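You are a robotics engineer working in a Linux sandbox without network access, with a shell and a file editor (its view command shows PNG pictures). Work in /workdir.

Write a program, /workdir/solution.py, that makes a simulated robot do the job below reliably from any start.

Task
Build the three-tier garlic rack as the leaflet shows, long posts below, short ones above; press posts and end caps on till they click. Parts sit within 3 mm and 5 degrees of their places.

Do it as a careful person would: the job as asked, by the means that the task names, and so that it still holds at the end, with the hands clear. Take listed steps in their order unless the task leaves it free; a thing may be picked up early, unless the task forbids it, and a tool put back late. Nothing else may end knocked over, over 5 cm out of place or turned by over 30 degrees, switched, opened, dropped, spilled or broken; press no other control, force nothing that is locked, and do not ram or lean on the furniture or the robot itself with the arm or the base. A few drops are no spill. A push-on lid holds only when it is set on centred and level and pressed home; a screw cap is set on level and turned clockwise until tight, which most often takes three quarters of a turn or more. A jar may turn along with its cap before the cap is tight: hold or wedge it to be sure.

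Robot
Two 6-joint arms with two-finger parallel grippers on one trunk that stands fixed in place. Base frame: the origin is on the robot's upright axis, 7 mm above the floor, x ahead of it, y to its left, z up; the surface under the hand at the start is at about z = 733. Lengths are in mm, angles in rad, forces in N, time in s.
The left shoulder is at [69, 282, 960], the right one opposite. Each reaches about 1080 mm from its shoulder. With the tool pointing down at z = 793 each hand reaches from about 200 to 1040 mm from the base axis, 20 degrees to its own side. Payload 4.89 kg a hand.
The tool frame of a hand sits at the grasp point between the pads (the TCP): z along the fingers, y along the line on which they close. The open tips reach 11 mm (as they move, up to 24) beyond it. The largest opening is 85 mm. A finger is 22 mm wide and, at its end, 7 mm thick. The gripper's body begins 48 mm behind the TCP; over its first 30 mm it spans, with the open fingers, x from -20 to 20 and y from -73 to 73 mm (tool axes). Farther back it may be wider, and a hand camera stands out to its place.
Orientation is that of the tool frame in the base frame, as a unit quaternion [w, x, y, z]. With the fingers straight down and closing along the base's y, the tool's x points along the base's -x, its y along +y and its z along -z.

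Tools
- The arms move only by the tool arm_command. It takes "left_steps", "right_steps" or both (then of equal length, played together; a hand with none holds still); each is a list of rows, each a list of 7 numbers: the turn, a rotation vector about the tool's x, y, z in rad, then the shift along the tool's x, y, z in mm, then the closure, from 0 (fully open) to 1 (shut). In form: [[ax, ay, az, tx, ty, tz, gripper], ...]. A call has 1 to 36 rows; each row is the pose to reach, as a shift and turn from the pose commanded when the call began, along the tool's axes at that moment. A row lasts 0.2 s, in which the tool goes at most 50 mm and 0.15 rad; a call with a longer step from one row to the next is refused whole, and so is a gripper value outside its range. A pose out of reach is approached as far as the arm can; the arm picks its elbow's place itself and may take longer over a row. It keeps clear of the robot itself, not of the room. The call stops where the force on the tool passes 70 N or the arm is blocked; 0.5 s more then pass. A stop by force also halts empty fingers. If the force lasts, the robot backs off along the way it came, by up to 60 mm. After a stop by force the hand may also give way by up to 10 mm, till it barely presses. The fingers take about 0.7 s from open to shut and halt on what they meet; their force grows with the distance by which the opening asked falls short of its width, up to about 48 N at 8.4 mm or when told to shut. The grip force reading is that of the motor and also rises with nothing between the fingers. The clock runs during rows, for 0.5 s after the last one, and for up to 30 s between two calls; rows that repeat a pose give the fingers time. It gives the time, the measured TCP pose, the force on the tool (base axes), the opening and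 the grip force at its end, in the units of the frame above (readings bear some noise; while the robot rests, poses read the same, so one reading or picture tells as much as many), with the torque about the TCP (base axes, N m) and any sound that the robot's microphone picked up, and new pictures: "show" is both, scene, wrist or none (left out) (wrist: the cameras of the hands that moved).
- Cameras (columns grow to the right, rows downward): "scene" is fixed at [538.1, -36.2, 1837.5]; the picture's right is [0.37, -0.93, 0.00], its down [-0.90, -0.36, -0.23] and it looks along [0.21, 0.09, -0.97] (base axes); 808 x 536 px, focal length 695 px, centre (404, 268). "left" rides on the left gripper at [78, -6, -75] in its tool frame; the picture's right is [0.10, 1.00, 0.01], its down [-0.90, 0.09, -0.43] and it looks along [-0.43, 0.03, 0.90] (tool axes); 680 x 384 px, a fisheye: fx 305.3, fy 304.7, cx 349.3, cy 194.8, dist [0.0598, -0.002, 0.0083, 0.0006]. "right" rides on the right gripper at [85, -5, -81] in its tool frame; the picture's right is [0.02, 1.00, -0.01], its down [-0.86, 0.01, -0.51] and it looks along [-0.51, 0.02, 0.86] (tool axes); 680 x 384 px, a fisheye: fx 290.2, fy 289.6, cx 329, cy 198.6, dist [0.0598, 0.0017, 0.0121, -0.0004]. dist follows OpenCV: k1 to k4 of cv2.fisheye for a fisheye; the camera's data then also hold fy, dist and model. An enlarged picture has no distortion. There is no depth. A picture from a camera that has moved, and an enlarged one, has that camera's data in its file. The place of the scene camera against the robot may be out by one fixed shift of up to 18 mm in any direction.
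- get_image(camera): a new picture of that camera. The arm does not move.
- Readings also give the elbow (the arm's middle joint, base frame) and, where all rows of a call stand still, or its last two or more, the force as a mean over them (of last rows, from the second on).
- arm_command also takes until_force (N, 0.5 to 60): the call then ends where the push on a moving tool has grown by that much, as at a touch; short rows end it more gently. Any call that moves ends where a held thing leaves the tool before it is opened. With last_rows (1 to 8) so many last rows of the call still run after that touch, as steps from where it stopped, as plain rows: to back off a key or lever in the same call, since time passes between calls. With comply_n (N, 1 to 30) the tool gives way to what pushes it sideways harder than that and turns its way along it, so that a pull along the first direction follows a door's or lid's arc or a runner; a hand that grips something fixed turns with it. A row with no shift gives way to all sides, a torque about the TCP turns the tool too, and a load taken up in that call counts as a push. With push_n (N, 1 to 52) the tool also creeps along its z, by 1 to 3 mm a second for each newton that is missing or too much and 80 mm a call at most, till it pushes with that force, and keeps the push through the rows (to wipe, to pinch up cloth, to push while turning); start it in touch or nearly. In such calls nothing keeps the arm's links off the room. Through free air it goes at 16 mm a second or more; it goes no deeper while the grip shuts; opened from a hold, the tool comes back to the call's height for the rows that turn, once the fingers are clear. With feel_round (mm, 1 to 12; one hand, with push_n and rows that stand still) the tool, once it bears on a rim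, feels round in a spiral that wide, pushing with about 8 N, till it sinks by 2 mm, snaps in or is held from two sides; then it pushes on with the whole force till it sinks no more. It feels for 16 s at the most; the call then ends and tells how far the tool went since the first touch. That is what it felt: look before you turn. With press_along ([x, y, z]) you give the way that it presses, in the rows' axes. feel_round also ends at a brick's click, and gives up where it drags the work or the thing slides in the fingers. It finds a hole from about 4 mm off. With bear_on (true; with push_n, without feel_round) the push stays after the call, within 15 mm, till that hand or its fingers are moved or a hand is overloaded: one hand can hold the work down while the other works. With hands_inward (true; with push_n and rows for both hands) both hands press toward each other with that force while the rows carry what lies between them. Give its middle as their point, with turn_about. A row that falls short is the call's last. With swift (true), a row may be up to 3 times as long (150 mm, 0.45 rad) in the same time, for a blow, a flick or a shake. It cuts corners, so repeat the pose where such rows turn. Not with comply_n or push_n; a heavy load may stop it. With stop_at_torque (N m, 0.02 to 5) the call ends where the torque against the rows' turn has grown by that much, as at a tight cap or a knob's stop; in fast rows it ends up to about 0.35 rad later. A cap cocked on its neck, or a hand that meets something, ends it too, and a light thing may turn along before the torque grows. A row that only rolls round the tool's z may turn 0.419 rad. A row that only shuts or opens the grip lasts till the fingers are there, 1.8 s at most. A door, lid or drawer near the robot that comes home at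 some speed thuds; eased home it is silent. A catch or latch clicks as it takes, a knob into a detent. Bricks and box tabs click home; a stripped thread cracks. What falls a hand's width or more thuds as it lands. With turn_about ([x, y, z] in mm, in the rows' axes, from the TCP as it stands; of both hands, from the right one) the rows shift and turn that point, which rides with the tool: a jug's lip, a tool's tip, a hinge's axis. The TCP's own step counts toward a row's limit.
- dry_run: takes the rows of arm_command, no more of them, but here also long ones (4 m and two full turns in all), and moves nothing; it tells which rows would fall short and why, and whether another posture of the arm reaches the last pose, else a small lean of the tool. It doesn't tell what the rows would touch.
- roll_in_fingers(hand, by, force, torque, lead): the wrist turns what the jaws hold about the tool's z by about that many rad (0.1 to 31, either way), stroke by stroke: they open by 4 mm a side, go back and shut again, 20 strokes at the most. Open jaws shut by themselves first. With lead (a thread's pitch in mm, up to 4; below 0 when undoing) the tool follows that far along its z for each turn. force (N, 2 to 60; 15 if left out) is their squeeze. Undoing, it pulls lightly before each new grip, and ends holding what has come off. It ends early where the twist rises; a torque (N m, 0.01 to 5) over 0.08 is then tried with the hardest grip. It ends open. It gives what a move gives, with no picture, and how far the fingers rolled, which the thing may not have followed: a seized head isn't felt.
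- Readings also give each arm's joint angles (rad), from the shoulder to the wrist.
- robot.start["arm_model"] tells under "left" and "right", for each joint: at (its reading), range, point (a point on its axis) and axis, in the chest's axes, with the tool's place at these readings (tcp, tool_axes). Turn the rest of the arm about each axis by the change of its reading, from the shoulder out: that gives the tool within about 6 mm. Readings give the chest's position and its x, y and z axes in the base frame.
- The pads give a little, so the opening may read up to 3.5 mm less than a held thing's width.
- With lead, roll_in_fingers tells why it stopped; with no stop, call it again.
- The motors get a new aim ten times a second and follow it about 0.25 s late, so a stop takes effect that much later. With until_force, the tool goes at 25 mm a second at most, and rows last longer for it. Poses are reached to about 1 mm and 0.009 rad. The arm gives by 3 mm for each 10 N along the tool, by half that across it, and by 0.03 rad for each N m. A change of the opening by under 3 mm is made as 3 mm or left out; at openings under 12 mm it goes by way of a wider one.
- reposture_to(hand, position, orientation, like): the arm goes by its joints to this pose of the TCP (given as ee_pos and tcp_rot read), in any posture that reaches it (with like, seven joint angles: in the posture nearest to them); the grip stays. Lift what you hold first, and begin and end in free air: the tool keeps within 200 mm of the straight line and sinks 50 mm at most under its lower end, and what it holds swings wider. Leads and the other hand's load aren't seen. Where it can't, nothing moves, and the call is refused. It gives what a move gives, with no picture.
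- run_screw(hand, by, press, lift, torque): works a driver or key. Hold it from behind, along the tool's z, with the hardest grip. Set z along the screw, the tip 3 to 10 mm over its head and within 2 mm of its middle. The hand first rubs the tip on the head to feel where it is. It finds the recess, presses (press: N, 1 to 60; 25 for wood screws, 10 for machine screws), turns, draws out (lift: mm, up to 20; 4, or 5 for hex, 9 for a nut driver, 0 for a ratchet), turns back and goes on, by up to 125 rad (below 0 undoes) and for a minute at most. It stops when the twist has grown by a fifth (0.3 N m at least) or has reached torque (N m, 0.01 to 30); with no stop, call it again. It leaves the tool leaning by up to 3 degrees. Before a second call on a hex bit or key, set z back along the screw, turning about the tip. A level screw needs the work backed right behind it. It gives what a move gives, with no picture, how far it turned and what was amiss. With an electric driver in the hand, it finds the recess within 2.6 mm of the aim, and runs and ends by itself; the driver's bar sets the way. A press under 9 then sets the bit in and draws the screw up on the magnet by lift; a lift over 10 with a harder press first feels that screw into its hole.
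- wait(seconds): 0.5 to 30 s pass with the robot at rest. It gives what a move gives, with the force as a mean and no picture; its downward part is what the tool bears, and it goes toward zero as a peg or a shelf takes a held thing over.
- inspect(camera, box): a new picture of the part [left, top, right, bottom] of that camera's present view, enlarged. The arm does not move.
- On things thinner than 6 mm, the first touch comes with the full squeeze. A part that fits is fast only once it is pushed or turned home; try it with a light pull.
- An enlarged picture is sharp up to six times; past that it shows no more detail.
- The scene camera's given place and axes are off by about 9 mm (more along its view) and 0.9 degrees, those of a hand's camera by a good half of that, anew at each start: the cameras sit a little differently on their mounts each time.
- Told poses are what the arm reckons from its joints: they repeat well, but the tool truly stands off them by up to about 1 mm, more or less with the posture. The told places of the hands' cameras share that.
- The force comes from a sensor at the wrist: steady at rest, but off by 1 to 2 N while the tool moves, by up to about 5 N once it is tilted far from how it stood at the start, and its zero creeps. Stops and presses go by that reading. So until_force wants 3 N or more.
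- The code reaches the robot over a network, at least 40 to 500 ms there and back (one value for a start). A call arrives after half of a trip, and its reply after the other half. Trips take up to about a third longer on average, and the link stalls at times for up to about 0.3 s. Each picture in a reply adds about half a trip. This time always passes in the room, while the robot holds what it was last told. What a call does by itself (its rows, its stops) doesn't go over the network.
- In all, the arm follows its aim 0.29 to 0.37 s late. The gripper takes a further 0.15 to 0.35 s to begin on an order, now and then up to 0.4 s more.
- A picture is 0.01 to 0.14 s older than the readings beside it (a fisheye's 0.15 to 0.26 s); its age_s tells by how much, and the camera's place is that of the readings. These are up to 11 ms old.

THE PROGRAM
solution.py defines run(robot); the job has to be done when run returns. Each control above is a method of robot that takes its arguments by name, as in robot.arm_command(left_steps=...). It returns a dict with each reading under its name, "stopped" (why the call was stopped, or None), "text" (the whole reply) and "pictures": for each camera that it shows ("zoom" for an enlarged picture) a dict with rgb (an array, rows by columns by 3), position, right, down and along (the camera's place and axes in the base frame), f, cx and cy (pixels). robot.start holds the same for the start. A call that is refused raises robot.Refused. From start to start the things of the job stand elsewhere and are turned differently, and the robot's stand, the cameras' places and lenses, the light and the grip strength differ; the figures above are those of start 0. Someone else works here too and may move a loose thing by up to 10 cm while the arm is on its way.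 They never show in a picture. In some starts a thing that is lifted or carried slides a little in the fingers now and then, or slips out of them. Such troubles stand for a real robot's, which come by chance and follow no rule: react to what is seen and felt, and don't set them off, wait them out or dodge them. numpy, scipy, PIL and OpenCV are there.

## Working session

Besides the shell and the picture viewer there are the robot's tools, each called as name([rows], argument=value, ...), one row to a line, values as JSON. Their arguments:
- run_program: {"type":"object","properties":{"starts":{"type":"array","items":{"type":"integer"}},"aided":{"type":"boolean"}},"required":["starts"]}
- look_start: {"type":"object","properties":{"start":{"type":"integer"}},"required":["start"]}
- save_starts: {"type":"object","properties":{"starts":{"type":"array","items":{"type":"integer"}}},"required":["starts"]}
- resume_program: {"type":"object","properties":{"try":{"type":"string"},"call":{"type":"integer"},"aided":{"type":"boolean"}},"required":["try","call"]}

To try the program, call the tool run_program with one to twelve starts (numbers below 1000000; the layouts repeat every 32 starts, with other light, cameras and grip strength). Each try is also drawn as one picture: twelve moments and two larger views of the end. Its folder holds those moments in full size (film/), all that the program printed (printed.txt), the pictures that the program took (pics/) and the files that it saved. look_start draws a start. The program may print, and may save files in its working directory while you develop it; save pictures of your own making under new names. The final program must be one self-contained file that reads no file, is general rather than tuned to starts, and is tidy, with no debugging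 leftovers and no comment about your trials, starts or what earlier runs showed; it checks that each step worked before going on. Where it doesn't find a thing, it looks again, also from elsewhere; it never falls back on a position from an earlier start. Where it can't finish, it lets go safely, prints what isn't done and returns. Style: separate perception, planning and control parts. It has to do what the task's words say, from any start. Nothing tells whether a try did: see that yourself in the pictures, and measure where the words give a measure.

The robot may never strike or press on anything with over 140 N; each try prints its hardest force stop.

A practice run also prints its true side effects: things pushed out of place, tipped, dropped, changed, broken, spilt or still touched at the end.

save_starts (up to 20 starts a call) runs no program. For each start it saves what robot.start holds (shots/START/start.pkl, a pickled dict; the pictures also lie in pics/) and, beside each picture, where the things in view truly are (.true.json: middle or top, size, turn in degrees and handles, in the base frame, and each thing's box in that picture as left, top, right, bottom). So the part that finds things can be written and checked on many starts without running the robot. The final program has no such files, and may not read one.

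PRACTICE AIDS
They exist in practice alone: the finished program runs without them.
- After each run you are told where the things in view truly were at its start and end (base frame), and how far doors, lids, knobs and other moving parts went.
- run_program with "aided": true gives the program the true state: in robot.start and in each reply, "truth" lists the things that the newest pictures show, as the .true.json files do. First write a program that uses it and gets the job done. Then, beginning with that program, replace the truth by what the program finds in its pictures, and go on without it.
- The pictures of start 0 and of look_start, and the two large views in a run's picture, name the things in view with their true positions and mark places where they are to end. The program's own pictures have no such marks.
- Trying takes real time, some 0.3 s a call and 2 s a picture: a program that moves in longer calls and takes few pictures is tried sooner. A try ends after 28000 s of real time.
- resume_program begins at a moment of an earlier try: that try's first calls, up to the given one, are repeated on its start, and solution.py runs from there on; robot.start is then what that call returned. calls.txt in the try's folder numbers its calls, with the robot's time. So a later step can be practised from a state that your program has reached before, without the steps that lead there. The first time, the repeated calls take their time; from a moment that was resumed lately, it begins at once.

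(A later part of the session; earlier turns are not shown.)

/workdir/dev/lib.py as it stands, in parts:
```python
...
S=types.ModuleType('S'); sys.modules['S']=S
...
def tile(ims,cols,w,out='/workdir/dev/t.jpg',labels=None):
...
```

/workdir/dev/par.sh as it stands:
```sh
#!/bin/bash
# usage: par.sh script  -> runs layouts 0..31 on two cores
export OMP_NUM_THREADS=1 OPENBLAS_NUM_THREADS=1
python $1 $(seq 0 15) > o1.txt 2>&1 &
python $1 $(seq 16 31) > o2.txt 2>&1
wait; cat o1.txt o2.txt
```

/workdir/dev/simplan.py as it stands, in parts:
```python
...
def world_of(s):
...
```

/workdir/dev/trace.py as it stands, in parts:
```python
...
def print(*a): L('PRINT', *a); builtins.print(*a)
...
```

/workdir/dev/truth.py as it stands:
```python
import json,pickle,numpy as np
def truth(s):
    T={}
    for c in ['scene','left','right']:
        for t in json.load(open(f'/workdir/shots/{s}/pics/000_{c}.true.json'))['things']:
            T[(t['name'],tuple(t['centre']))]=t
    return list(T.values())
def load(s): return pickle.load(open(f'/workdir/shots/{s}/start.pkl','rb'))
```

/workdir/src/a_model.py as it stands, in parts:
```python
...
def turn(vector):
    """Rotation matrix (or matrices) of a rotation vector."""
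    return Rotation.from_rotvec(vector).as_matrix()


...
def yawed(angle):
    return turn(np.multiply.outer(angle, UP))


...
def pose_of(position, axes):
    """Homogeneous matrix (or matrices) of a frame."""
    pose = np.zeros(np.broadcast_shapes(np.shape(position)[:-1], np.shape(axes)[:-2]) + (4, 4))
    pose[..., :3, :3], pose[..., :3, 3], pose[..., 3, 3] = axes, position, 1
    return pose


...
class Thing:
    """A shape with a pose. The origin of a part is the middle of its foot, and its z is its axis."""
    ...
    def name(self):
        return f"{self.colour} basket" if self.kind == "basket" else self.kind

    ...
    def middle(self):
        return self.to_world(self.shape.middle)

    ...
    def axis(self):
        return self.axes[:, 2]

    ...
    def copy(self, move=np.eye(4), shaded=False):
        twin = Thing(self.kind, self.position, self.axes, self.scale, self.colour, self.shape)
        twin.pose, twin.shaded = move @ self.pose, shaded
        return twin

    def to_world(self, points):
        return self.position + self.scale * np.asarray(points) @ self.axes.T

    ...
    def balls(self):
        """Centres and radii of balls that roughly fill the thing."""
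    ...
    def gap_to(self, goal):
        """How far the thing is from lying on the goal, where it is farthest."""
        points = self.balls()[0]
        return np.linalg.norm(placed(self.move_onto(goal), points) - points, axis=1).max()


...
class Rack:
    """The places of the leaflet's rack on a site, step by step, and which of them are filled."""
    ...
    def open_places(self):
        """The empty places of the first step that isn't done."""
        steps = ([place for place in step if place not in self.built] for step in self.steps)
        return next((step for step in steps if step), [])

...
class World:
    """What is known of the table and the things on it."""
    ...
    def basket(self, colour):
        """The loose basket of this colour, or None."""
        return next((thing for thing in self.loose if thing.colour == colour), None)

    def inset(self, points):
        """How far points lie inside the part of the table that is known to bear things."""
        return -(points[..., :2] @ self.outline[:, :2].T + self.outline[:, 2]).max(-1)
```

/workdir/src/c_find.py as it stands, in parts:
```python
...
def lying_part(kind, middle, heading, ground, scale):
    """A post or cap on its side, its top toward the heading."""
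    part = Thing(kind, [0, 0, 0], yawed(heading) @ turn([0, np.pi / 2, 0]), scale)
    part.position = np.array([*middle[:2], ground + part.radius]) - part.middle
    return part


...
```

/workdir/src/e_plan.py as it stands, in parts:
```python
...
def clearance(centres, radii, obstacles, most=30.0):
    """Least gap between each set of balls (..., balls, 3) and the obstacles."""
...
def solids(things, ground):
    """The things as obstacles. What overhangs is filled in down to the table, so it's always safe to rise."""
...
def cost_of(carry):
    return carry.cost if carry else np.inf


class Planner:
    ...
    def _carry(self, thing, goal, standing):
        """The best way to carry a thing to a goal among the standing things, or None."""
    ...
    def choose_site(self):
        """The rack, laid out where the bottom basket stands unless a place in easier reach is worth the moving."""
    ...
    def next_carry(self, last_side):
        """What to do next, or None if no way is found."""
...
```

run_program(starts=[12,30,13,11,2,27,1,14,18,24], aided=true)

```text
start 12: the program ran to its end; ended at 537 s after 196 calls; force stops 0; side effects: none; picture: runs/011_start12/film.png
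truly, at the start (base frame, mm): green basket middle [911.0, -4.0, 763.0], turned -114.0 degrees; yellow basket middle [765.0, 353.0, 763.0], turned -84.0 degrees; red basket middle [856.0, -365.0, 763.0], turned -112.0 degrees; long post middle [747.0, -155.0, 783.0], turned 32.0 degrees; long post middle [846.0, 175.0, 783.0], turned -45.0 degrees; long post middle [793.0, -190.0, 783.0], turned 49.0 degrees; long post middle [766.0, 125.0, 783.0], turned -23.0 degrees; short post middle [756.0, 186.0, 771.0], turned 14.0 degrees; short post middle [772.0, -12.0, 771.0], turned 4.0 degrees; short post middle [851.0, -159.0, 747.0], turned 126.0 degrees; short post middle [1067.0, -119.0, 747.0], turned -171.0 degrees; end cap middle [711.0, 106.0, 748.0], turned -73.0 degrees; end cap middle [694.0, 44.0, 748.0], turned -6.0 degrees; end cap middle [730.0, -4.0, 748.0], turned 7.0 degrees; end cap middle [702.0, -144.0, 748.0], turned 18.0 degrees
truly, at the end (base frame, mm): green basket middle [920.0, -1.0, 763.0], turned -114.0 degrees; yellow basket middle [921.0, -1.0, 881.0], turned -114.0 degrees; red basket middle [920.0, -1.0, 976.0], turned -114.0 degrees; long post middle [1003.0, 46.0, 822.0], turned 38.0 degrees; long post middle [900.0, 91.0, 822.0], turned -39.0 degrees; long post middle [838.0, -48.0, 822.0], turned 70.0 degrees; long post middle [940.0, -94.0, 822.0], turned -47.0 degrees; short post middle [900.0, 91.0, 929.0], turned 20.0 degrees; short post middle [839.0, -48.0, 929.0], turned 11.0 degrees; short post middle [941.0, -94.0, 929.0], turned 112.0 degrees; short post middle [1003.0, 46.0, 929.0], turned 132.0 degrees; end cap middle [900.0, 92.0, 1001.0], turned -111.0 degrees; end cap middle [941.0, -93.0, 1001.0], turned -14.0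 degrees; end cap middle [838.0, -48.0, 1001.0], turned 14.0 degrees; end cap middle [1002.0, 47.0, 1001.0], turned 10.0 degrees
The rack is built.

start 30: the program ran to its end; ended at 549 s after 231 calls; force stops 0; side effects: none; picture: runs/011_start30/film.png
truly, at the start (base frame, mm): green basket middle [924.0, 51.0, 760.0], turned 6.0 degrees; yellow basket middle [881.0, 401.0, 760.0], turned 115.0 degrees; red basket middle [832.0, -267.0, 760.0], turned -113.0 degrees; long post middle [666.0, 220.0, 780.0], turned -12.0 degrees; long post middle [721.0, 161.0, 780.0], turned -17.0 degrees; long post middle [824.0, -135.0, 780.0], turned -26.0 degrees; long post middle [910.0, 223.0, 780.0], turned 6.0 degrees; short post middle [701.0, -100.0, 744.0], turned 119.0 degrees; short post middle [788.0, 195.0, 768.0], turned -5.0 degrees; short post middle [879.0, -112.0, 744.0], turned -171.0 degrees; short post middle [994.0, -90.0, 744.0], turned -91.0 degrees; end cap middle [779.0, 80.0, 745.0], turned -144.0 degrees; end cap middle [738.0, 225.0, 745.0], turned -104.0 degrees; end cap middle [683.0, 170.0, 745.0], turned -55.0 degrees; end cap middle [793.0, 5.0, 745.0], turned 32.0 degrees
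truly, at the end (base frame, mm): green basket middle [901.0, 47.0, 760.0], turned 93.0 degrees; yellow basket middle [901.0, 47.0, 880.0], turned 93.0 degrees; red basket middle [902.0, 47.0, 977.0], turned -87.0 degrees; long post middle [840.0, 122.0, 820.0], turned -24.0 degrees; long post middle [848.0, -33.0, 820.0], turned -29.0 degrees; long post middle [962.0, -27.0, 820.0], turned -23.0 degrees; long post middle [954.0, 128.0, 820.0], turned -7.0 degrees; short post middle [849.0, -34.0, 928.0], turned 108.0 degrees; short post middle [840.0, 122.0, 928.0], turned -17.0 degrees; short post middle [962.0, -27.0, 928.0], turned 123.0 degrees; short post middle [954.0, 128.0, 928.0], turned 160.0 degrees; end cap middle [954.0, 128.0, 1002.0], turned -157.0 degrees; end cap middle [841.0, 121.0, 1002.0], turned -150.0 degrees; end cap middle [849.0, -34.0, 1002.0], turned -26.0 degrees; end cap middle [963.0, -27.0, 1002.0], turned 48.0 degrees
The rack is built.

start 13: the program ran to its end; ended at 550 s after 208 calls; force stops 0; side effects: none; picture: runs/011_start13/film.png
truly, at the start (base frame, mm): green basket middle [975.0, -92.0, 771.0], turned -105.0 degrees; red basket middle [931.0, 336.0, 771.0], turned 114.0 degrees; yellow basket middle [824.0, -366.0, 771.0], turned 59.0 degrees; long post middle [826.0, 184.0, 794.0], turned -8.0 degrees; long post middle [955.0, -241.0, 794.0], turned 35.0 degrees; long post middle [932.0, 188.0, 794.0], turned -8.0 degrees; long post middle [886.0, -243.0, 794.0], turned -1.0 degrees; short post middle [791.0, -167.0, 780.0], turned 15.0 degrees; short post middle [844.0, -164.0, 780.0], turned 23.0 degrees; short post middle [879.0, 75.0, 780.0], turned -3.0 degrees; short post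 middle [813.0, 103.0, 780.0], turned -33.0 degrees; end cap middle [862.0, -22.0, 754.0], turned 19.0 degrees; end cap middle [818.0, -94.0, 754.0], turned -28.0 degrees; end cap middle [843.0, 56.0, 754.0], turned 18.0 degrees; end cap middle [761.0, -58.0, 754.0], turned -59.0 degrees
truly, at the end (base frame, mm): green basket middle [928.0, -50.0, 771.0], turned -60.0 degrees; red basket middle [929.0, -50.0, 908.0], turned 120.0 degrees; yellow basket middle [930.0, -51.0, 1019.0], turned 120.0 degrees; long post middle [1029.0, -94.0, 840.0], turned -22.0 degrees; long post middle [917.0, -160.0, 840.0], turned 50.0 degrees; long post middle [939.0, 59.0, 840.0], turned -23.0 degrees; long post middle [827.0, -7.0, 840.0], turned 16.0 degrees; short post middle [1030.0, -94.0, 964.0], turned 16.0 degrees; short post middle [918.0, -160.0, 964.0], turned 22.0 degrees; short post middle [940.0, 59.0, 964.0], turned 28.0 degrees; short post middle [828.0, -7.0, 964.0], turned -33.0 degrees; end cap middle [1031.0, -94.0, 1047.0], turned -85.0 degrees; end cap middle [919.0, -160.0, 1047.0], turned -58.0 degrees; end cap middle [941.0, 59.0, 1047.0], turned 66.0 degrees; end cap middle [829.0, -7.0, 1047.0], turned -44.0 degrees
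The rack is built.

start 11: the program ran to its end; ended at 511 s after 206 calls; force stops 0; side effects: none; picture: runs/011_start11/film.png
truly, at the start (base frame, mm): green basket middle [873.0, -123.0, 774.0], turned -98.0 degrees; red basket middle [899.0, -458.0, 774.0], turned 149.0 degrees; yellow basket middle [877.0, 223.0, 774.0], turned 49.0 degrees; long post middle [711.0, 71.0, 797.0], turned 1.0 degrees; long post middle [886.0, 81.0, 797.0], turned -11.0 degrees; long post middle [810.0, -242.0, 797.0], turned 36.0 degrees; long post middle [753.0, -234.0, 797.0], turned -10.0 degrees; short post middle [995.0, -73.0, 783.0], turned 19.0 degrees; short post middle [688.0, -306.0, 783.0], turned -22.0 degrees; short post middle [926.0, -279.0, 756.0], turned 105.0 degrees; short post middle [962.0, 3.0, 783.0], turned 29.0 degrees; end cap middle [801.0, 48.0, 757.0], turned -154.0 degrees; end cap middle [714.0, -20.0, 757.0], turned -75.0 degrees; end cap middle [684.0, -109.0, 757.0], turned 117.0 degrees; end cap middle [690.0, -192.0, 757.0], turned -9.0 degrees
truly, at the end (base frame, mm): green basket middle [874.0, -123.0, 774.0], turned -98.0 degrees; red basket middle [875.0, -122.0, 909.0], turned -98.0 degrees; yellow basket middle [876.0, -122.0, 1017.0], turned 82.0 degrees; long post middle [950.0, -46.0, 841.0], turned -8.0 degrees; long post middle [824.0, -27.0, 841.0], turned -19.0 degrees; long post middle [925.0, -218.0, 841.0], turned 43.0 degrees; long post middle [799.0, -199.0, 841.0], turned -4.0 degrees; short post middle [799.0, -199.0, 963.0], turned 40.0 degrees; short post middle [925.0, -218.0, 963.0], turned -16.0 degrees; short post middle [950.0, -46.0, 963.0], turned 112.0 degrees; short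 post middle [825.0, -27.0, 963.0], turned 51.0 degrees; end cap middle [951.0, -45.0, 1045.0], turned -133.0 degrees; end cap middle [825.0, -27.0, 1045.0], turned -53.0 degrees; end cap middle [926.0, -217.0, 1045.0], turned 124.0 degrees; end cap middle [800.0, -199.0, 1045.0], turned 12.0 degrees
The rack is built.

start 2: the program ran to its end; ended at 532 s after 213 calls; force stops 0; side effects: none; picture: runs/011_start2/film.png
truly, at the start (base frame, mm): green basket middle [867.0, 76.0, 759.0], turned 138.0 degrees; yellow basket middle [1043.0, -276.0, 759.0], turned 178.0 degrees; red basket middle [731.0, 456.0, 759.0], turned 92.0 degrees; long post middle [711.0, 183.0, 781.0], turned -17.0 degrees; long post middle [860.0, -121.0, 781.0], turned 47.0 degrees; long post middle [855.0, 273.0, 781.0], turned -10.0 degrees; long post middle [796.0, -94.0, 781.0], turned 34.0 degrees; short post middle [699.0, -85.0, 768.0], turned 2.0 degrees; short post middle [757.0, 226.0, 768.0], turned 46.0 degrees; short post middle [793.0, 252.0, 768.0], turned -30.0 degrees; short post middle [977.0, -109.0, 741.0], turned -163.0 degrees; end cap middle [683.0, 125.0, 742.0], turned 28.0 degrees; end cap middle [684.0, 51.0, 742.0], turned 23.0 degrees; end cap middle [707.0, -8.0, 742.0], turned 30.0 degrees; end cap middle [727.0, -47.0, 742.0], turned -2.0 degrees
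truly, at the end (base frame, mm): green basket middle [864.0, 78.0, 759.0], turned 139.0 degrees; yellow basket middle [863.0, 78.0, 894.0], turned 139.0 degrees; red basket middle [863.0, 78.0, 1002.0], turned -40.0 degrees; long post middle [839.0, 183.0, 826.0], turned -13.0 degrees; long post middle [756.0, 86.0, 826.0], turned 67.0 degrees; long post middle [971.0, 69.0, 826.0], turned -21.0 degrees; long post middle [888.0, -27.0, 826.0], turned 39.0 degrees; short post middle [756.0, 86.0, 948.0], turned 22.0 degrees; short post middle [838.0, 183.0, 948.0], turned 36.0 degrees; short post middle [888.0, -27.0, 948.0], turned -86.0 degrees; short post middle [971.0, 70.0, 948.0], turned 108.0 degrees; end cap middle [970.0, 70.0, 1030.0], turned 41.0 degrees; end cap middle [888.0, -27.0, 1030.0], turned 1.0 degrees; end cap middle [838.0, 183.0, 1030.0], turned -11.0 degrees; end cap middle [755.0, 86.0, 1030.0], turned 42.0 degrees
The rack is built.

start 27: the program ran to its end; ended at 575 s after 224 calls; force stops 0; side effects: none; picture: runs/011_start27/film.png
truly, at the start (base frame, mm): green basket middle [925.0, 103.0, 765.0], turned -4.0 degrees; yellow basket middle [899.0, 475.0, 765.0], turned -60.0 degrees; red basket middle [923.0, -260.0, 765.0], turned 52.0 degrees; long post middle [757.0, 264.0, 787.0], turned 7.0 degrees; long post middle [935.0, -69.0, 787.0], turned 55.0 degrees; long post middle [1035.0, -43.0, 787.0], turned -1.0 degrees; long post middle [904.0, 313.0, 787.0], turned 14.0 degrees; short post middle [790.0, 14.0, 774.0], turned 9.0 degrees; short post middle [829.0, -70.0, 774.0], turned 39.0 degrees; short post middle [815.0, 310.0, 774.0], turned -4.0 degrees; short post middle [939.0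, 215.0, 774.0], turned 39.0 degrees; end cap middle [799.0, 221.0, 750.0], turned -15.0 degrees; end cap middle [846.0, 234.0, 750.0], turned -63.0 degrees; end cap middle [787.0, 138.0, 750.0], turned 125.0 degrees; end cap middle [769.0, 61.0, 750.0], turned -96.0 degrees
truly, at the end (base frame, mm): green basket middle [924.0, 84.0, 765.0], turned -11.0 degrees; yellow basket middle [925.0, 83.0, 891.0], turned -11.0 degrees; red basket middle [925.0, 83.0, 993.0], turned 169.0 degrees; long post middle [833.0, 41.0, 828.0], turned -5.0 degrees; long post middle [1015.0, 126.0, 828.0], turned 73.0 degrees; long post middle [992.0, 9.0, 828.0], turned -28.0 degrees; long post middle [855.0, 158.0, 828.0], turned 2.0 degrees; short post middle [993.0, 9.0, 942.0], turned -16.0 degrees; short post middle [1016.0, 126.0, 942.0], turned 58.0 degrees; short post middle [856.0, 158.0, 942.0], turned -15.0 degrees; short post middle [833.0, 41.0, 942.0], turned 73.0 degrees; end cap middle [994.0, 9.0, 1019.0], turned -41.0 degrees; end cap middle [857.0, 157.0, 1019.0], turned -105.0 degrees; end cap middle [834.0, 40.0, 1019.0], turned 115.0 degrees; end cap middle [1017.0, 126.0, 1019.0], turned -122.0 degrees
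Looking again: the green basket slipped out of the fingers.
Looking again: the green basket slipped out of the fingers.
The rack is built.

start 1: the program ran to its end; ended at 503 s after 199 calls; force stops 0; side effects: none; picture: runs/011_start1/film.png
truly, at the start (base frame, mm): green basket middle [805.0, -31.0, 776.0], turned -172.0 degrees; red basket middle [724.0, -348.0, 776.0], turned 90.0 degrees; yellow basket middle [738.0, 395.0, 776.0], turned 32.0 degrees; long post middle [760.0, 161.0, 798.0], turned -10.0 degrees; long post middle [843.0, -184.0, 798.0], turned -37.0 degrees; long post middle [922.0, 94.0, 798.0], turned 22.0 degrees; long post middle [733.0, -209.0, 798.0], turned 18.0 degrees; short post middle [602.0, -190.0, 785.0], turned -17.0 degrees; short post middle [756.0, -180.0, 785.0], turned 1.0 degrees; short post middle [702.0, 149.0, 785.0], turned -19.0 degrees; short post middle [667.0, 129.0, 785.0], turned 3.0 degrees; end cap middle [636.0, 52.0, 760.0], turned 78.0 degrees; end cap middle [611.0, 3.0, 760.0], turned 69.0 degrees; end cap middle [615.0, -60.0, 760.0], turned -32.0 degrees; end cap middle [614.0, -111.0, 760.0], turned -21.0 degrees
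truly, at the end (base frame, mm): green basket middle [807.0, -30.0, 776.0], turned -172.0 degrees; red basket middle [808.0, -29.0, 904.0], turned -172.0 degrees; yellow basket middle [808.0, -29.0, 1008.0], turned 8.0 degrees; long post middle [898.0, -79.0, 840.0], turned -32.0 degrees; long post middle [717.0, 20.0, 840.0], turned -14.0 degrees; long post middle [881.0, 42.0, 840.0], turned -30.0 degrees; long post middle [733.0, -101.0, 840.0], turned -4.0 degrees; short post middle [734.0, -100.0, 956.0], turned -24.0 degrees; short post middle [882.0, 42.0, 956.0], turned -7.0 degrees; short post middle [898.0, -78.0, 956.0], turned -41.0 degrees; short post middle [718.0, 20.0, 956.0], turned -4.0 degrees; end cap middle [898.0, -79.0, 1035.0], turned 85.0 degrees; end cap middle [718.0, 20.0, 1035.0], turned 62.0 degrees; end cap middle [883.0, 42.0, 1035.0], turned -26.0 degrees; end cap middle [734.0, -100.0, 1035.0], turned 16.0 degrees
Looking again: the fingers didn't close on the cap.
The rack is built.

start 14: the program ran to its end; ended at 605 s after 233 calls; force stops 0; side effects: none; picture: runs/011_start14/film.png
truly, at the start (base frame, mm): green basket middle [918.0, -79.0, 760.0], turned 73.0 degrees; yellow basket middle [871.0, 210.0, 760.0], turned 15.0 degrees; red basket middle [899.0, -399.0, 760.0], turned -92.0 degrees; long post middle [852.0, -195.0, 781.0], turned -44.0 degrees; long post middle [746.0, -25.0, 781.0], turned 8.0 degrees; long post middle [988.0, 57.0, 781.0], turned 21.0 degrees; long post middle [840.0, 56.0, 781.0], turned 39.0 degrees; short post middle [784.0, -179.0, 743.0], turned -156.0 degrees; short post middle [819.0, -251.0, 769.0], turned -31.0 degrees; short post middle [797.0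, 86.0, 769.0], turned 19.0 degrees; short post middle [914.0, -251.0, 769.0], turned -43.0 degrees; end cap middle [793.0, 35.0, 744.0], turned -25.0 degrees; end cap middle [800.0, -12.0, 744.0], turned 167.0 degrees; end cap middle [763.0, -65.0, 744.0], turned -74.0 degrees; end cap middle [771.0, -329.0, 744.0], turned -91.0 degrees
truly, at the end (base frame, mm): green basket middle [927.0, -79.0, 760.0], turned 73.0 degrees; yellow basket middle [927.0, -79.0, 887.0], turned 73.0 degrees; red basket middle [928.0, -79.0, 990.0], turned -107.0 degrees; long post middle [845.0, -140.0, 824.0], turned -32.0 degrees; long post middle [961.0, -175.0, 824.0], turned -35.0 degrees; long post middle [893.0, 17.0, 824.0], turned 37.0 degrees; short post middle [1009.0, -18.0, 939.0], turned 58.0 degrees; short post middle [961.0, -175.0, 939.0], turned -18.0 degrees; short post middle [893.0, 17.0, 939.0], turned 18.0 degrees; short post middle [846.0, -141.0, 939.0], turned -29.0 degrees; end cap middle [962.0, -175.0, 1017.0], turned 48.0 degrees; end cap middle [1010.0, -18.0, 1017.0], turned -136.0 degrees; end cap middle [894.0, 17.0, 1017.0], turned -74.0 degrees; end cap middle [847.0, -141.0, 1017.0], turned -63.0 degrees
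Looking again: the long post slipped out of the fingers.
Looking again: the cap slipped out of the fingers.
The rack is built.

start 18: the program ran to its end; ended at 423 s after 171 calls; force stops 0; side effects: none; picture: runs/011_start18/film.png
truly, at the start (base frame, mm): green basket middle [798.0, -74.0, 762.0], turned -87.0 degrees; yellow basket middle [854.0, -464.0, 762.0], turned 141.0 degrees; red basket middle [760.0, 241.0, 762.0], turned 95.0 degrees; long post middle [691.0, 99.0, 783.0], turned 0.0 degrees; long post middle [681.0, -305.0, 783.0], turned -31.0 degrees; long post middle [953.0, -66.0, 783.0], turned 11.0 degrees; long post middle [700.0, -182.0, 783.0], turned 38.0 degrees; short post middle [633.0, -3.0, 771.0], turned 17.0 degrees; short post middle [783.0, 102.0, 771.0], turned -29.0 degrees; short post middle [686.0, -256.0, 747.0], turned -45.0 degrees; short post middle [807.0, -265.0, 747.0], turned 95.0 degrees; end cap middle [618.0, -77.0, 748.0], turned -21.0 degrees; end cap middle [678.0, 5.0, 748.0], turned 33.0 degrees; end cap middle [666.0, -126.0, 748.0], turned -2.0 degrees; end cap middle [625.0, -175.0, 748.0], turned -38.0 degrees
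truly, at the end (base frame, mm): green basket middle [799.0, -74.0, 762.0], turned -87.0 degrees; yellow basket middle [799.0, -74.0, 881.0], turned -87.0 degrees; red basket middle [800.0, -75.0, 977.0], turned 93.0 degrees; long post middle [739.0, -1.0, 822.0], turned -12.0 degrees; long post middle [747.0, -154.0, 822.0], turned -13.0 degrees; long post middle [850.0, 6.0, 822.0], turned 14.0 degrees; long post middle [859.0, -147.0, 822.0], turned 26.0 degrees; short post middle [860.0, -148.0, 929.0], turned -10.0 degrees; short post middle [739.0, -1.0, 929.0], turned -40.0 degrees; short post middle [851.0, 5.0, 929.0], turned 108.0 degrees; short post middle [748.0, -154.0, 929.0], turned 108.0 degrees; end cap middle [740.0, -2.0, 1001.0], turned -33.0 degrees; end cap middle [852.0, 5.0, 1001.0], turned 45.0 degrees; end cap middle [860.0, -148.0, 1001.0], turned 16.0 degrees; end cap middle [748.0, -154.0, 1001.0], turned -10.0 degrees
The rack is built.

start 24: the program ran to its end; ended at 488 s after 194 calls; force stops 0; side effects: none; picture: runs/011_start24/film.png
truly, at the start (base frame, mm): green basket middle [892.0, 43.0, 761.0], turned 162.0 degrees; yellow basket middle [810.0, -236.0, 761.0], turned 17.0 degrees; red basket middle [746.0, 373.0, 761.0], turned 35.0 degrees; long post middle [694.0, 206.0, 784.0], turned 9.0 degrees; long post middle [812.0, -77.0, 784.0], turned 33.0 degrees; long post middle [794.0, -117.0, 784.0], turned -8.0 degrees; long post middle [752.0, 191.0, 784.0], turned 10.0 degrees; short post middle [706.0, -46.0, 744.0], turned -64.0 degrees; short post middle [837.0, 209.0, 771.0], turned -15.0 degrees; short post middle [625.0, 225.0, 771.0], turned 19.0 degrees; short post middle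 [693.0, -127.0, 771.0], turned 21.0 degrees; end cap middle [719.0, 64.0, 746.0], turned -29.0 degrees; end cap middle [665.0, 104.0, 746.0], turned -13.0 degrees; end cap middle [670.0, 49.0, 746.0], turned -170.0 degrees; end cap middle [632.0, -29.0, 746.0], turned 160.0 degrees
truly, at the end (base frame, mm): green basket middle [856.0, 50.0, 761.0], turned -120.0 degrees; yellow basket middle [856.0, 50.0, 892.0], turned 60.0 degrees; red basket middle [857.0, 50.0, 997.0], turned 60.0 degrees; long post middle [845.0, 154.0, 827.0], turned -7.0 degrees; long post middle [760.0, 9.0, 827.0], turned 2.0 degrees; long post middle [866.0, -54.0, 827.0], turned -9.0 degrees; long post middle [952.0, 92.0, 827.0], turned 17.0 degrees; short post middle [952.0, 92.0, 945.0], turned 105.0 degrees; short post middle [867.0, -54.0, 945.0], turned 0.0 degrees; short post middle [760.0, 8.0, 945.0], turned 4.0 degrees; short post middle [846.0, 154.0, 945.0], turned 36.0 degrees; end cap middle [868.0, -54.0, 1025.0], turned -44.0 degrees; end cap middle [953.0, 92.0, 1025.0], turned -43.0 degrees; end cap middle [761.0, 8.0, 1025.0], turned 174.0 degrees; end cap middle [847.0, 154.0, 1025.0], turned 114.0 degrees
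The rack is built.
```

```bash
cd /workdir; mkdir -p bak && cat src/*.py > bak/v1.py; cat > dev/sum.py <<'E'
"""anomalies of traced runs"""
import re,glob,sys,numpy as np
def sh(l): return re.sub(r'stopped in row (\d+).*',r'STOP\1',re.sub(' +',' ',l.strip()).replace('[ ','[').replace(' ]',']').replace('vs truth','vs'))[:170]
for d in sorted(sum((glob.glob('/workdir/runs/%s*'%a) for a in sys.argv[1:]),[])):
    L=open(d+'/log.txt').read().split('\n'); print('==',d.split('/')[-1]); carries=[[]]
    for l in L:
        if 'CARRY' in l: carries.append([])
        carries[-1].append(l)
    tips=0; first=0
    for c in carries:
        out=[]
        if sum(' aim ' in l for l in c)>1: out.append('  RETRY x%d'%sum(' aim ' in l for l in c))
        tips+=any("'until_force': 40" in l for l in c)
        for l in c:
            m=re.search(r'sup \[ ?([\d.]+) +([\d.]+)',l)
            if re.search("SLID|PRINT (?!The rack is)|False|ARRIVE|TEXT|take failed|Trace|thud|force': (52|60)|missing {'",l) or (m and float(m[1])<.72): out.append('  '+sh(l))
        if out: print(sh(c[0]) if 'CARRY' in c[0] else ''); print('\n'.join(out))
    if tips: print('fingertip presses',tips)
E
python dev/sum.py 011
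```

```text
== 011_start1
[133 316] CARRY left cap [616. -59. 759.] -> [883. 44. 1024.] seat lean 20/20 camz -0.3 cost 0.2
  [138 330] take failed: widths [38.9, 0.0, 38.9] wanted 22.3
  [138 330] PRINT Looking again: the fingers didn't close on the cap.
  [154 379] refit cap False d [0. 0. 0.] tilt [0. 0. 0.] gap 0.0 sup [0.01 4.] vs [2. 52. -1.5] tilt 0
  [154 379] refit cap False d [0. 0. 0.] tilt [0. 0. 0.] gap 0.0 sup [0.36 1.] vs [247.1 -9.4 274.6] tilt 0
  [154 379] refit cap False d [0. 0. 0.] tilt [0. 0. 0.] gap 0.0 sup [0.35 1.72] vs [82.2 -31.5 274.6] tilt 0
  [154 379] refit cap False d [0. 0. 0.] tilt [0. 0. 0.] gap 0.0 sup [0.11 1.67] vs [58.3 19.9 274.6] tilt 0
  [154 379] refit cap False d [0. 0. 0.] tilt [0. 0. 0.] gap 0.0 sup [0.07 2.86] vs [223.2 41.9 274.6] tilt 0
== 011_start11
== 011_start12
== 011_start13
== 011_start14
[17 50] CARRY left long post [988. 57. 782.] -> [999. -17. 776.] seat lean 40/40 camz -0.6 cost 0.8
  [21 77] refit long post True d [-0.6 -0.2 -0.] tilt [0. 0. 0.] gap 0.6 sup [0.71 0.78] vs [-0.9 0.1 0.9] tilt 0
[43 120] CARRY right long post [745. -25. 782.] -> [953. -175. 776.] seat lean 20/20 camz -0.3 cost 0.1
  [49 140] cmd r {} [763.8, -39.3, 930.6] F [-1.5, 0.5, -0.2] w 0.0 thud STOP7
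  [49 140] ARRIVE the long post slipped out of the fingers from [744.6 -25.4 810.4] goal [951.16 -175.25 883.82] [0.33 0.08 -0.94] at [763.8 -39.3 930.6] slack 71 roll -0.1
  [49 140] TEXT "time_s: 140.0\nleft_ee_pos: [479.7, 518.7, 1083.3]\nleft_tcp_rot: [-0.001, -0.001, 1.0, 0.002]\nleft_force: [-0.4, -0.1, -0.2]\nleft_ft_torque: [0.03, -0.0
  [49 140] PRINT Looking again: the long post slipped out of the fingers.
  [65 186] refit long post False d [0. 0. 0.] tilt [0. 0. 0.] gap 0.0 sup [0.07 5.78] vs [-13. 55.5 43.4] tilt 0
  [65 186] refit long post False d [0. 0. 0.] tilt [0. 0. 0.] gap 0.0 sup [0. 6.13] vs [101.7 19.7 43.4] tilt 0
[164 410] CARRY right cap [800. -11. 745.] -> [1007. -17. 1007.] seat lean 40/40 camz -0.6 cost 1.7
  [166 414] refit cap True d [0.3 0.4 0.] tilt [0. 0. 0.] gap 0.5 sup [0.62 1.] vs [-0.2 1.1 0.8] tilt 0
  [169 424] ARRIVE the cap slipped out of the fingers from [794.3 -21.4 763.1] goal [997.34 -22.05 1067.29] [0.56 0.31 -0.77] at [794.2 -20.6 980.9] slack 8 roll -0.21 19
  [169 424] TEXT "time_s: 424.1\nleft_ee_pos: [480.1, 518.7, 1081.7]\nleft_tcp_rot: [-0.002, -0.001, 1.0, -0.001]\nleft_force: [-0.5, -0.4, -0.1]\nleft_ft_torque: [0.06, -0
  [169 424] PRINT Looking again: the cap slipped out of the fingers.
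  [185 472] refit cap False d [0. 0. 0.] tilt [0. 0. 0.] gap 0.0 sup [0.09 2.14] vs [88.1 2.8 273.2] tilt 90
  [185 472] refit cap False d [0. 0. 0.] tilt [0. 0. 0.] gap 0.0 sup [0.14 0.92] vs [83.1 -71.6 273.2] tilt 0
  [185 472] refit cap False d [0. 0. 0.] tilt [0. 0. 0.] gap 0.0 sup [0.06 2.37] vs [198.3 -106. 273.2] tilt 0
  [185 472] refit cap False d [0. 0. 0.] tilt [0. 0. 0.] gap 0.0 sup [0.03 0.33] vs [203.3 -31.6 273.2] tilt 90
[185 472] CARRY right cap [792. 35. 745.] -> [960. -174. 1007.] seat lean 30/30 camz -0.5 cost 0.6
  [188 488] refit cap True d [-0.1 0.3 0.] tilt [-0. -0. 0.] gap 0.3 sup [0.66 0.72] vs [-0.9 0.5 0.8] tilt 0
== 011_start18
[57 142] CARRY right yellow basket [853. -464. 763.] -> [798. -74. 858.] seat lean 0/0 camz 0.0 cost 0.0
  [63 163] held yellow basket SLID d [-0.3 -0. -2.5] tilt [-3. -2. 0.] sup [0.87 0.37] vs [-0.2 -0.4 1.9] tilt 0
== 011_start2
fingertip presses 4
== 011_start24
[75 195] CARRY right yellow basket [810. -237. 762.] -> [853. 50. 866.] seat lean 10/10 camz -0.2 cost 0.0
  RETRY x2
  [86 220] held yellow basket SLID d [0.1 0.1 -6.4] tilt [-1. -5. -0.] sup [0.95 0.24] vs [0.3 -0.4 0.5] tilt 0
== 011_start27
[17 50] CARRY left green basket [925. 103. 766.] -> [900. 75. 740.] seat lean 0/0 camz 0.0 cost 0.2
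  [24 84] cmd l {} [853.7, 117.2, 892.7] F [0.1, -0.3, 0.1] w 0.0 thud STOP10
  [24 84] ARRIVE the green basket slipped out of the fingers from [843.2 107.4 773.5] goal [900. 156.12 805.42] [0. 0. -1.] at [853.7 117.2 892.7] slack 42 roll -0.15 28
  [24 84] TEXT "time_s: 83.5\nleft_ee_pos: [853.7, 117.2, 892.7]\nleft_tcp_rot: [-0.002, -0.574, 0.819, 0.001]\nleft_force: [0.1, -0.3, 0.1]\nleft_ft_torque: [0.05, 0.01, 0
  [24 84] PRINT Looking again: the green basket slipped out of the fingers.
[40 130] CARRY left green basket [924. 100. 766.] -> [900. 75. 740.] seat lean 20/20 camz -0.3 cost 0.2
  [47 158] cmd l {} [908.6, 44.3, 904.0] F [-0.3, -0.3, 0.1] w 0.0 thud STOP9
  [47 158] ARRIVE the green basket slipped out of the fingers from [914.3 41.4 776.1] goal [840.64 77.42 807.73] [-0. -0.34 -0.94] at [908.6 44.3 904.] slack 102 roll 1.40 
  [47 158] TEXT "time_s: 157.7\nleft_ee_pos: [908.6, 44.3, 904.0]\nleft_tcp_rot: [0.164, 0.122, 0.979, -0.014]\nleft_force: [-0.3, -0.3, 0.1]\nleft_ft_torque: [0.08, -0.06,
  [47 158] PRINT Looking again: the green basket slipped out of the fingers.
== 011_start30
fingertip presses 2
```

View /workdir/runs/011_start14/film.png

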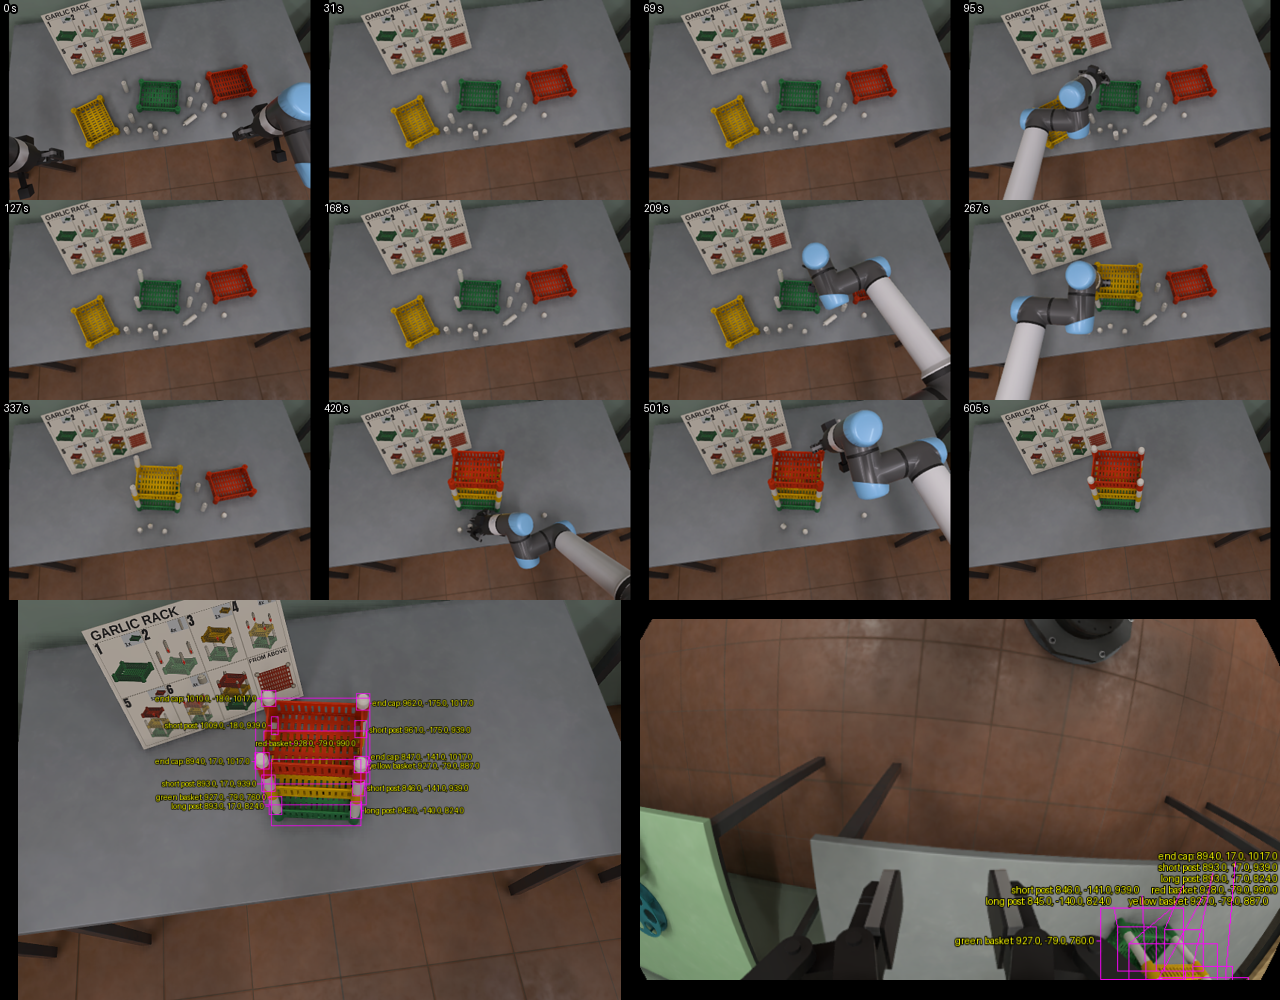

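```bash
cd /workdir/dev
cat > mc.py <<'E'
"""planner Monte Carlo: the target of a random carry is moved or dropped"""
from simplan import *
def trial(s,w0,arms,rng,mode,show=False):
    w=S.World(w0.ground,w0.scale,w0.leaflet,w0.order,[t.copy() for t in w0.loose],w0.outline); P=S.Planner(arms,w)
    w.rack=S.Rack(w0.rack.base,w.order); when=rng.integers(0,14); last=None; n=0; what=''; out=[]
    while n<40:
        for seat in w.rack.open_places():
            b=w.basket(seat.colour) if seat.kind=='basket' else None
            if b and b.gap_to(seat)<=S.SEATED: w.loose.remove(b); w.rack.built.append(seat)
        if not w.rack.open_places(): return True,what,out
        c=P.next_carry(last); n+=1
        if not c: 
            pickle.dump((w,arms),open(f'/tmp/stuck_{s}_{mode}_{when}.pkl','wb')); return False,what+f' [{s}_{mode}_{when}] STUCK '+w.rack.open_places()[0].name,out
        if n-1==when:
            t=c.thing; oth=S.solids([x for x in w.things if x is not t],w.ground)
            for _ in range(500):
                d=S.yawed(rng.uniform(0,7))[:,0]*(rng.uniform(40,100) if mode=='move' else rng.uniform(0,70)); h=rng.uniform(0,7)
                if mode=='move' or t.kind=='basket': u=t.copy(S.pose_of(d,np.eye(3)))
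                elif t.kind=='cap' and rng.random()<.3: u=S.Thing('cap',[*(t.middle+d)[:2],w.ground+S.CAP_HEIGHT*w.scale],S.turn([np.pi,0,0]),w.scale)
                else: u=S.lying_part(t.kind,t.middle+d,h,w.ground,w.scale)
                if S.clearance(*u.balls(),oth)>(4 if mode=='move' else 0) and w.inset(u.middle)>-60: break
            t.pose=u.pose; what='%s %s ax %s gap %.0f'%(t.name,t.middle.round(),t.axis.round(1),S.clearance(*u.balls(),oth)); continue
        w.loose.remove(c.thing); seat=c.goal in w.rack.places and c.thing.kind!='basket'
        (w.rack.built if seat else w.loose).append(c.goal if seat else c.goal.copy()); last=c.side
        out.append('%s%s%s%d/%.1f'%('' if c.goal in w.rack.places else '*',c.thing.name[0],c.side[0].upper(),round(np.degrees(np.arccos(min(1,-c.place[2,2])))),c.cost))
    return False,what+' LOOP',out
if __name__=='__main__':
  for s in map(int,sys.argv[1:]):
    w0,arms=world_of(s); w0.rack=S.Planner(arms,w0).choose_site(); rng=np.random.default_rng(s)
    for mode in ['move']*2+['drop']*3:
        ok,what,out=trial(s,w0,arms,rng,mode); print('ok' if ok else 'BAD',s,mode,what,' '.join(out[-6:]) if not ok else len(out),flush=True)
E
rm -f /tmp/stuck_*; time ./par.sh mc.py > mc.txt; grep -c ^ok mc.txt; grep -v ^ok mc.txt
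```

```text
150
BAD 0 drop long post [738.  40. 743.] ax [-0. -1.  0.] gap 1 [0_drop_1] STUCK long post lL20/0.1 lL0/0.0 lR0/0.0
BAD 2 drop long post [808. 278. 742.] ax [-1.   0.2  0. ] gap 7 [2_drop_0] STUCK long post lR10/0.0 lR0/0.0 lL0/0.0
BAD 2 drop long post [902. -99. 742.] ax [-0.9  0.4  0. ] gap 17 [2_drop_3] STUCK long post lL30/0.3 lL0/0.0 lR10/0.0
BAD 5 drop long post [771. 169. 755.] ax [-0.9  0.4  0. ] gap 10 [5_drop_1] STUCK long post lL20/0.1 lL0/0.0 lR10/0.0
BAD 9 drop cap [834.   2. 761.] ax [0.8 0.6 0. ] gap 4 [9_drop_12] STUCK cap sR0/0.0 sL20/0.1 yR10/0.1 cR40/0.8 cR20/0.2 cR10/0.1
BAD 11 drop cap [759.  28. 757.] ax [ 0. -0. -1.] gap 30 [11_drop_12] STUCK cap *sR40/0.5 sR50/0.3 yL30/0.5 cR20/0.2 cR10/0.2 cR10/0.1
BAD 12 move short post [1115. -102.  747.] ax [-0.1  1.   0. ] gap 30 [12_move_8] STUCK short post lR20/0.1 lR0/0.0 yL20/0.3 sL10/0.0 sR90/2.2 sR10/0.0
BAD 23 drop long post [ 762. -194.  748.] ax [ 0.1 -1.   0. ] gap 9 [23_drop_2] STUCK long post lR30/0.3 lR10/0.0 lL30/0.3
BAD 30 drop short post [955. -76. 745.] ax [-0.2  1.   0. ] gap 5 [30_drop_10] STUCK short post lL0/0.0 yL0/0.1 sL0/0.0 sR70/0.9 *sR10/0.1 sR50/0.2
BAD 30 drop long post [ 771. -146.  745.] ax [-0.4 -0.9  0. ] gap 26 [30_drop_1] STUCK long post gL10/0.1 lL20/0.1 lL0/0.0 lR10/0.0
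real	5m23.569s
user	10m15.632s
sys	0m0.727s
```

```bash
cd /workdir/dev && cat > stuck.py <<'E'
from lib import *
ims=[];lab=[]
def top(w,hi=None):
    im=np.full((600,600,3),90,np.uint8); P=lambda p:(int(300-(p[1]-w.rack.base.position[1])),int(1180-p[0]))
    for t in w.things:
        if t.kind=='leaflet': cv2.polylines(im,[np.array([P(p) for p in t.to_world([[0,-212,0],[0,212,0]])])],0,(255,255,255),2); continue
        col={'green':(0,160,0),'red':(0,0,200),'yellow':(0,200,220),'white':(255,255,255) if t.upright else (255,120,255)}[t.colour]
        for c,r in zip(*t.balls()): cv2.circle(im,P(c),int(r),col,-1)
        if t.kind!='basket': cv2.putText(im,t.kind[0],P(t.middle+[-4,4,0]),0,.4,(0,0,0))
    return im
for f in sorted(glob.glob('/tmp/stuck_*')):
    w,arms=pickle.load(open(f,'rb')); P=S.Planner(arms,w); n=w.rack.open_places()[0].name; t=[t for t in w.loose if t.name==n][0]
    t0=time.time(); c=P.next_carry(None)
    print(f[11:-4],'grasp now %.1f, w/o loose %.1f, alone %.1f'%tuple(S.cost_of(P._carry(t,t,x)) for x in (w.things,w.rack.built+[w.leaflet],[w.leaflet])),c and (c.thing.name,c.thing.middle.round(),c.goal.middle.round(),c.goal.axis.round(1),round(c.cost,1)),'%.1fs'%(time.time()-t0))
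    ims.append(top(w)); lab.append(f[11:-4])
tile(ims,5,380,labels=lab)
E
python stuck.py
```

```text
0_drop_1 grasp now inf, w/o loose inf, alone 0.0 None 1.5s
11_drop_12 grasp now 0.2, w/o loose 0.2, alone 0.2 None 0.8s
12_move_8 grasp now inf, w/o loose inf, alone inf None 2.3s
23_drop_2 grasp now inf, w/o loose 0.1, alone 0.1 None 0.8s
2_drop_0 grasp now inf, w/o loose 0.0, alone 0.0 None 1.2s
2_drop_3 grasp now inf, w/o loose inf, alone 0.0 None 1.2s
30_drop_1 grasp now inf, w/o loose 0.0, alone 0.0 None 1.2s
30_drop_10 grasp now inf, w/o loose inf, alone 1.7 None 2.5s
5_drop_1 grasp now inf, w/o loose 0.0, alone 0.0 None 1.2s
9_drop_12 grasp now inf, w/o loose inf, alone 0.0 None 1.3s
```

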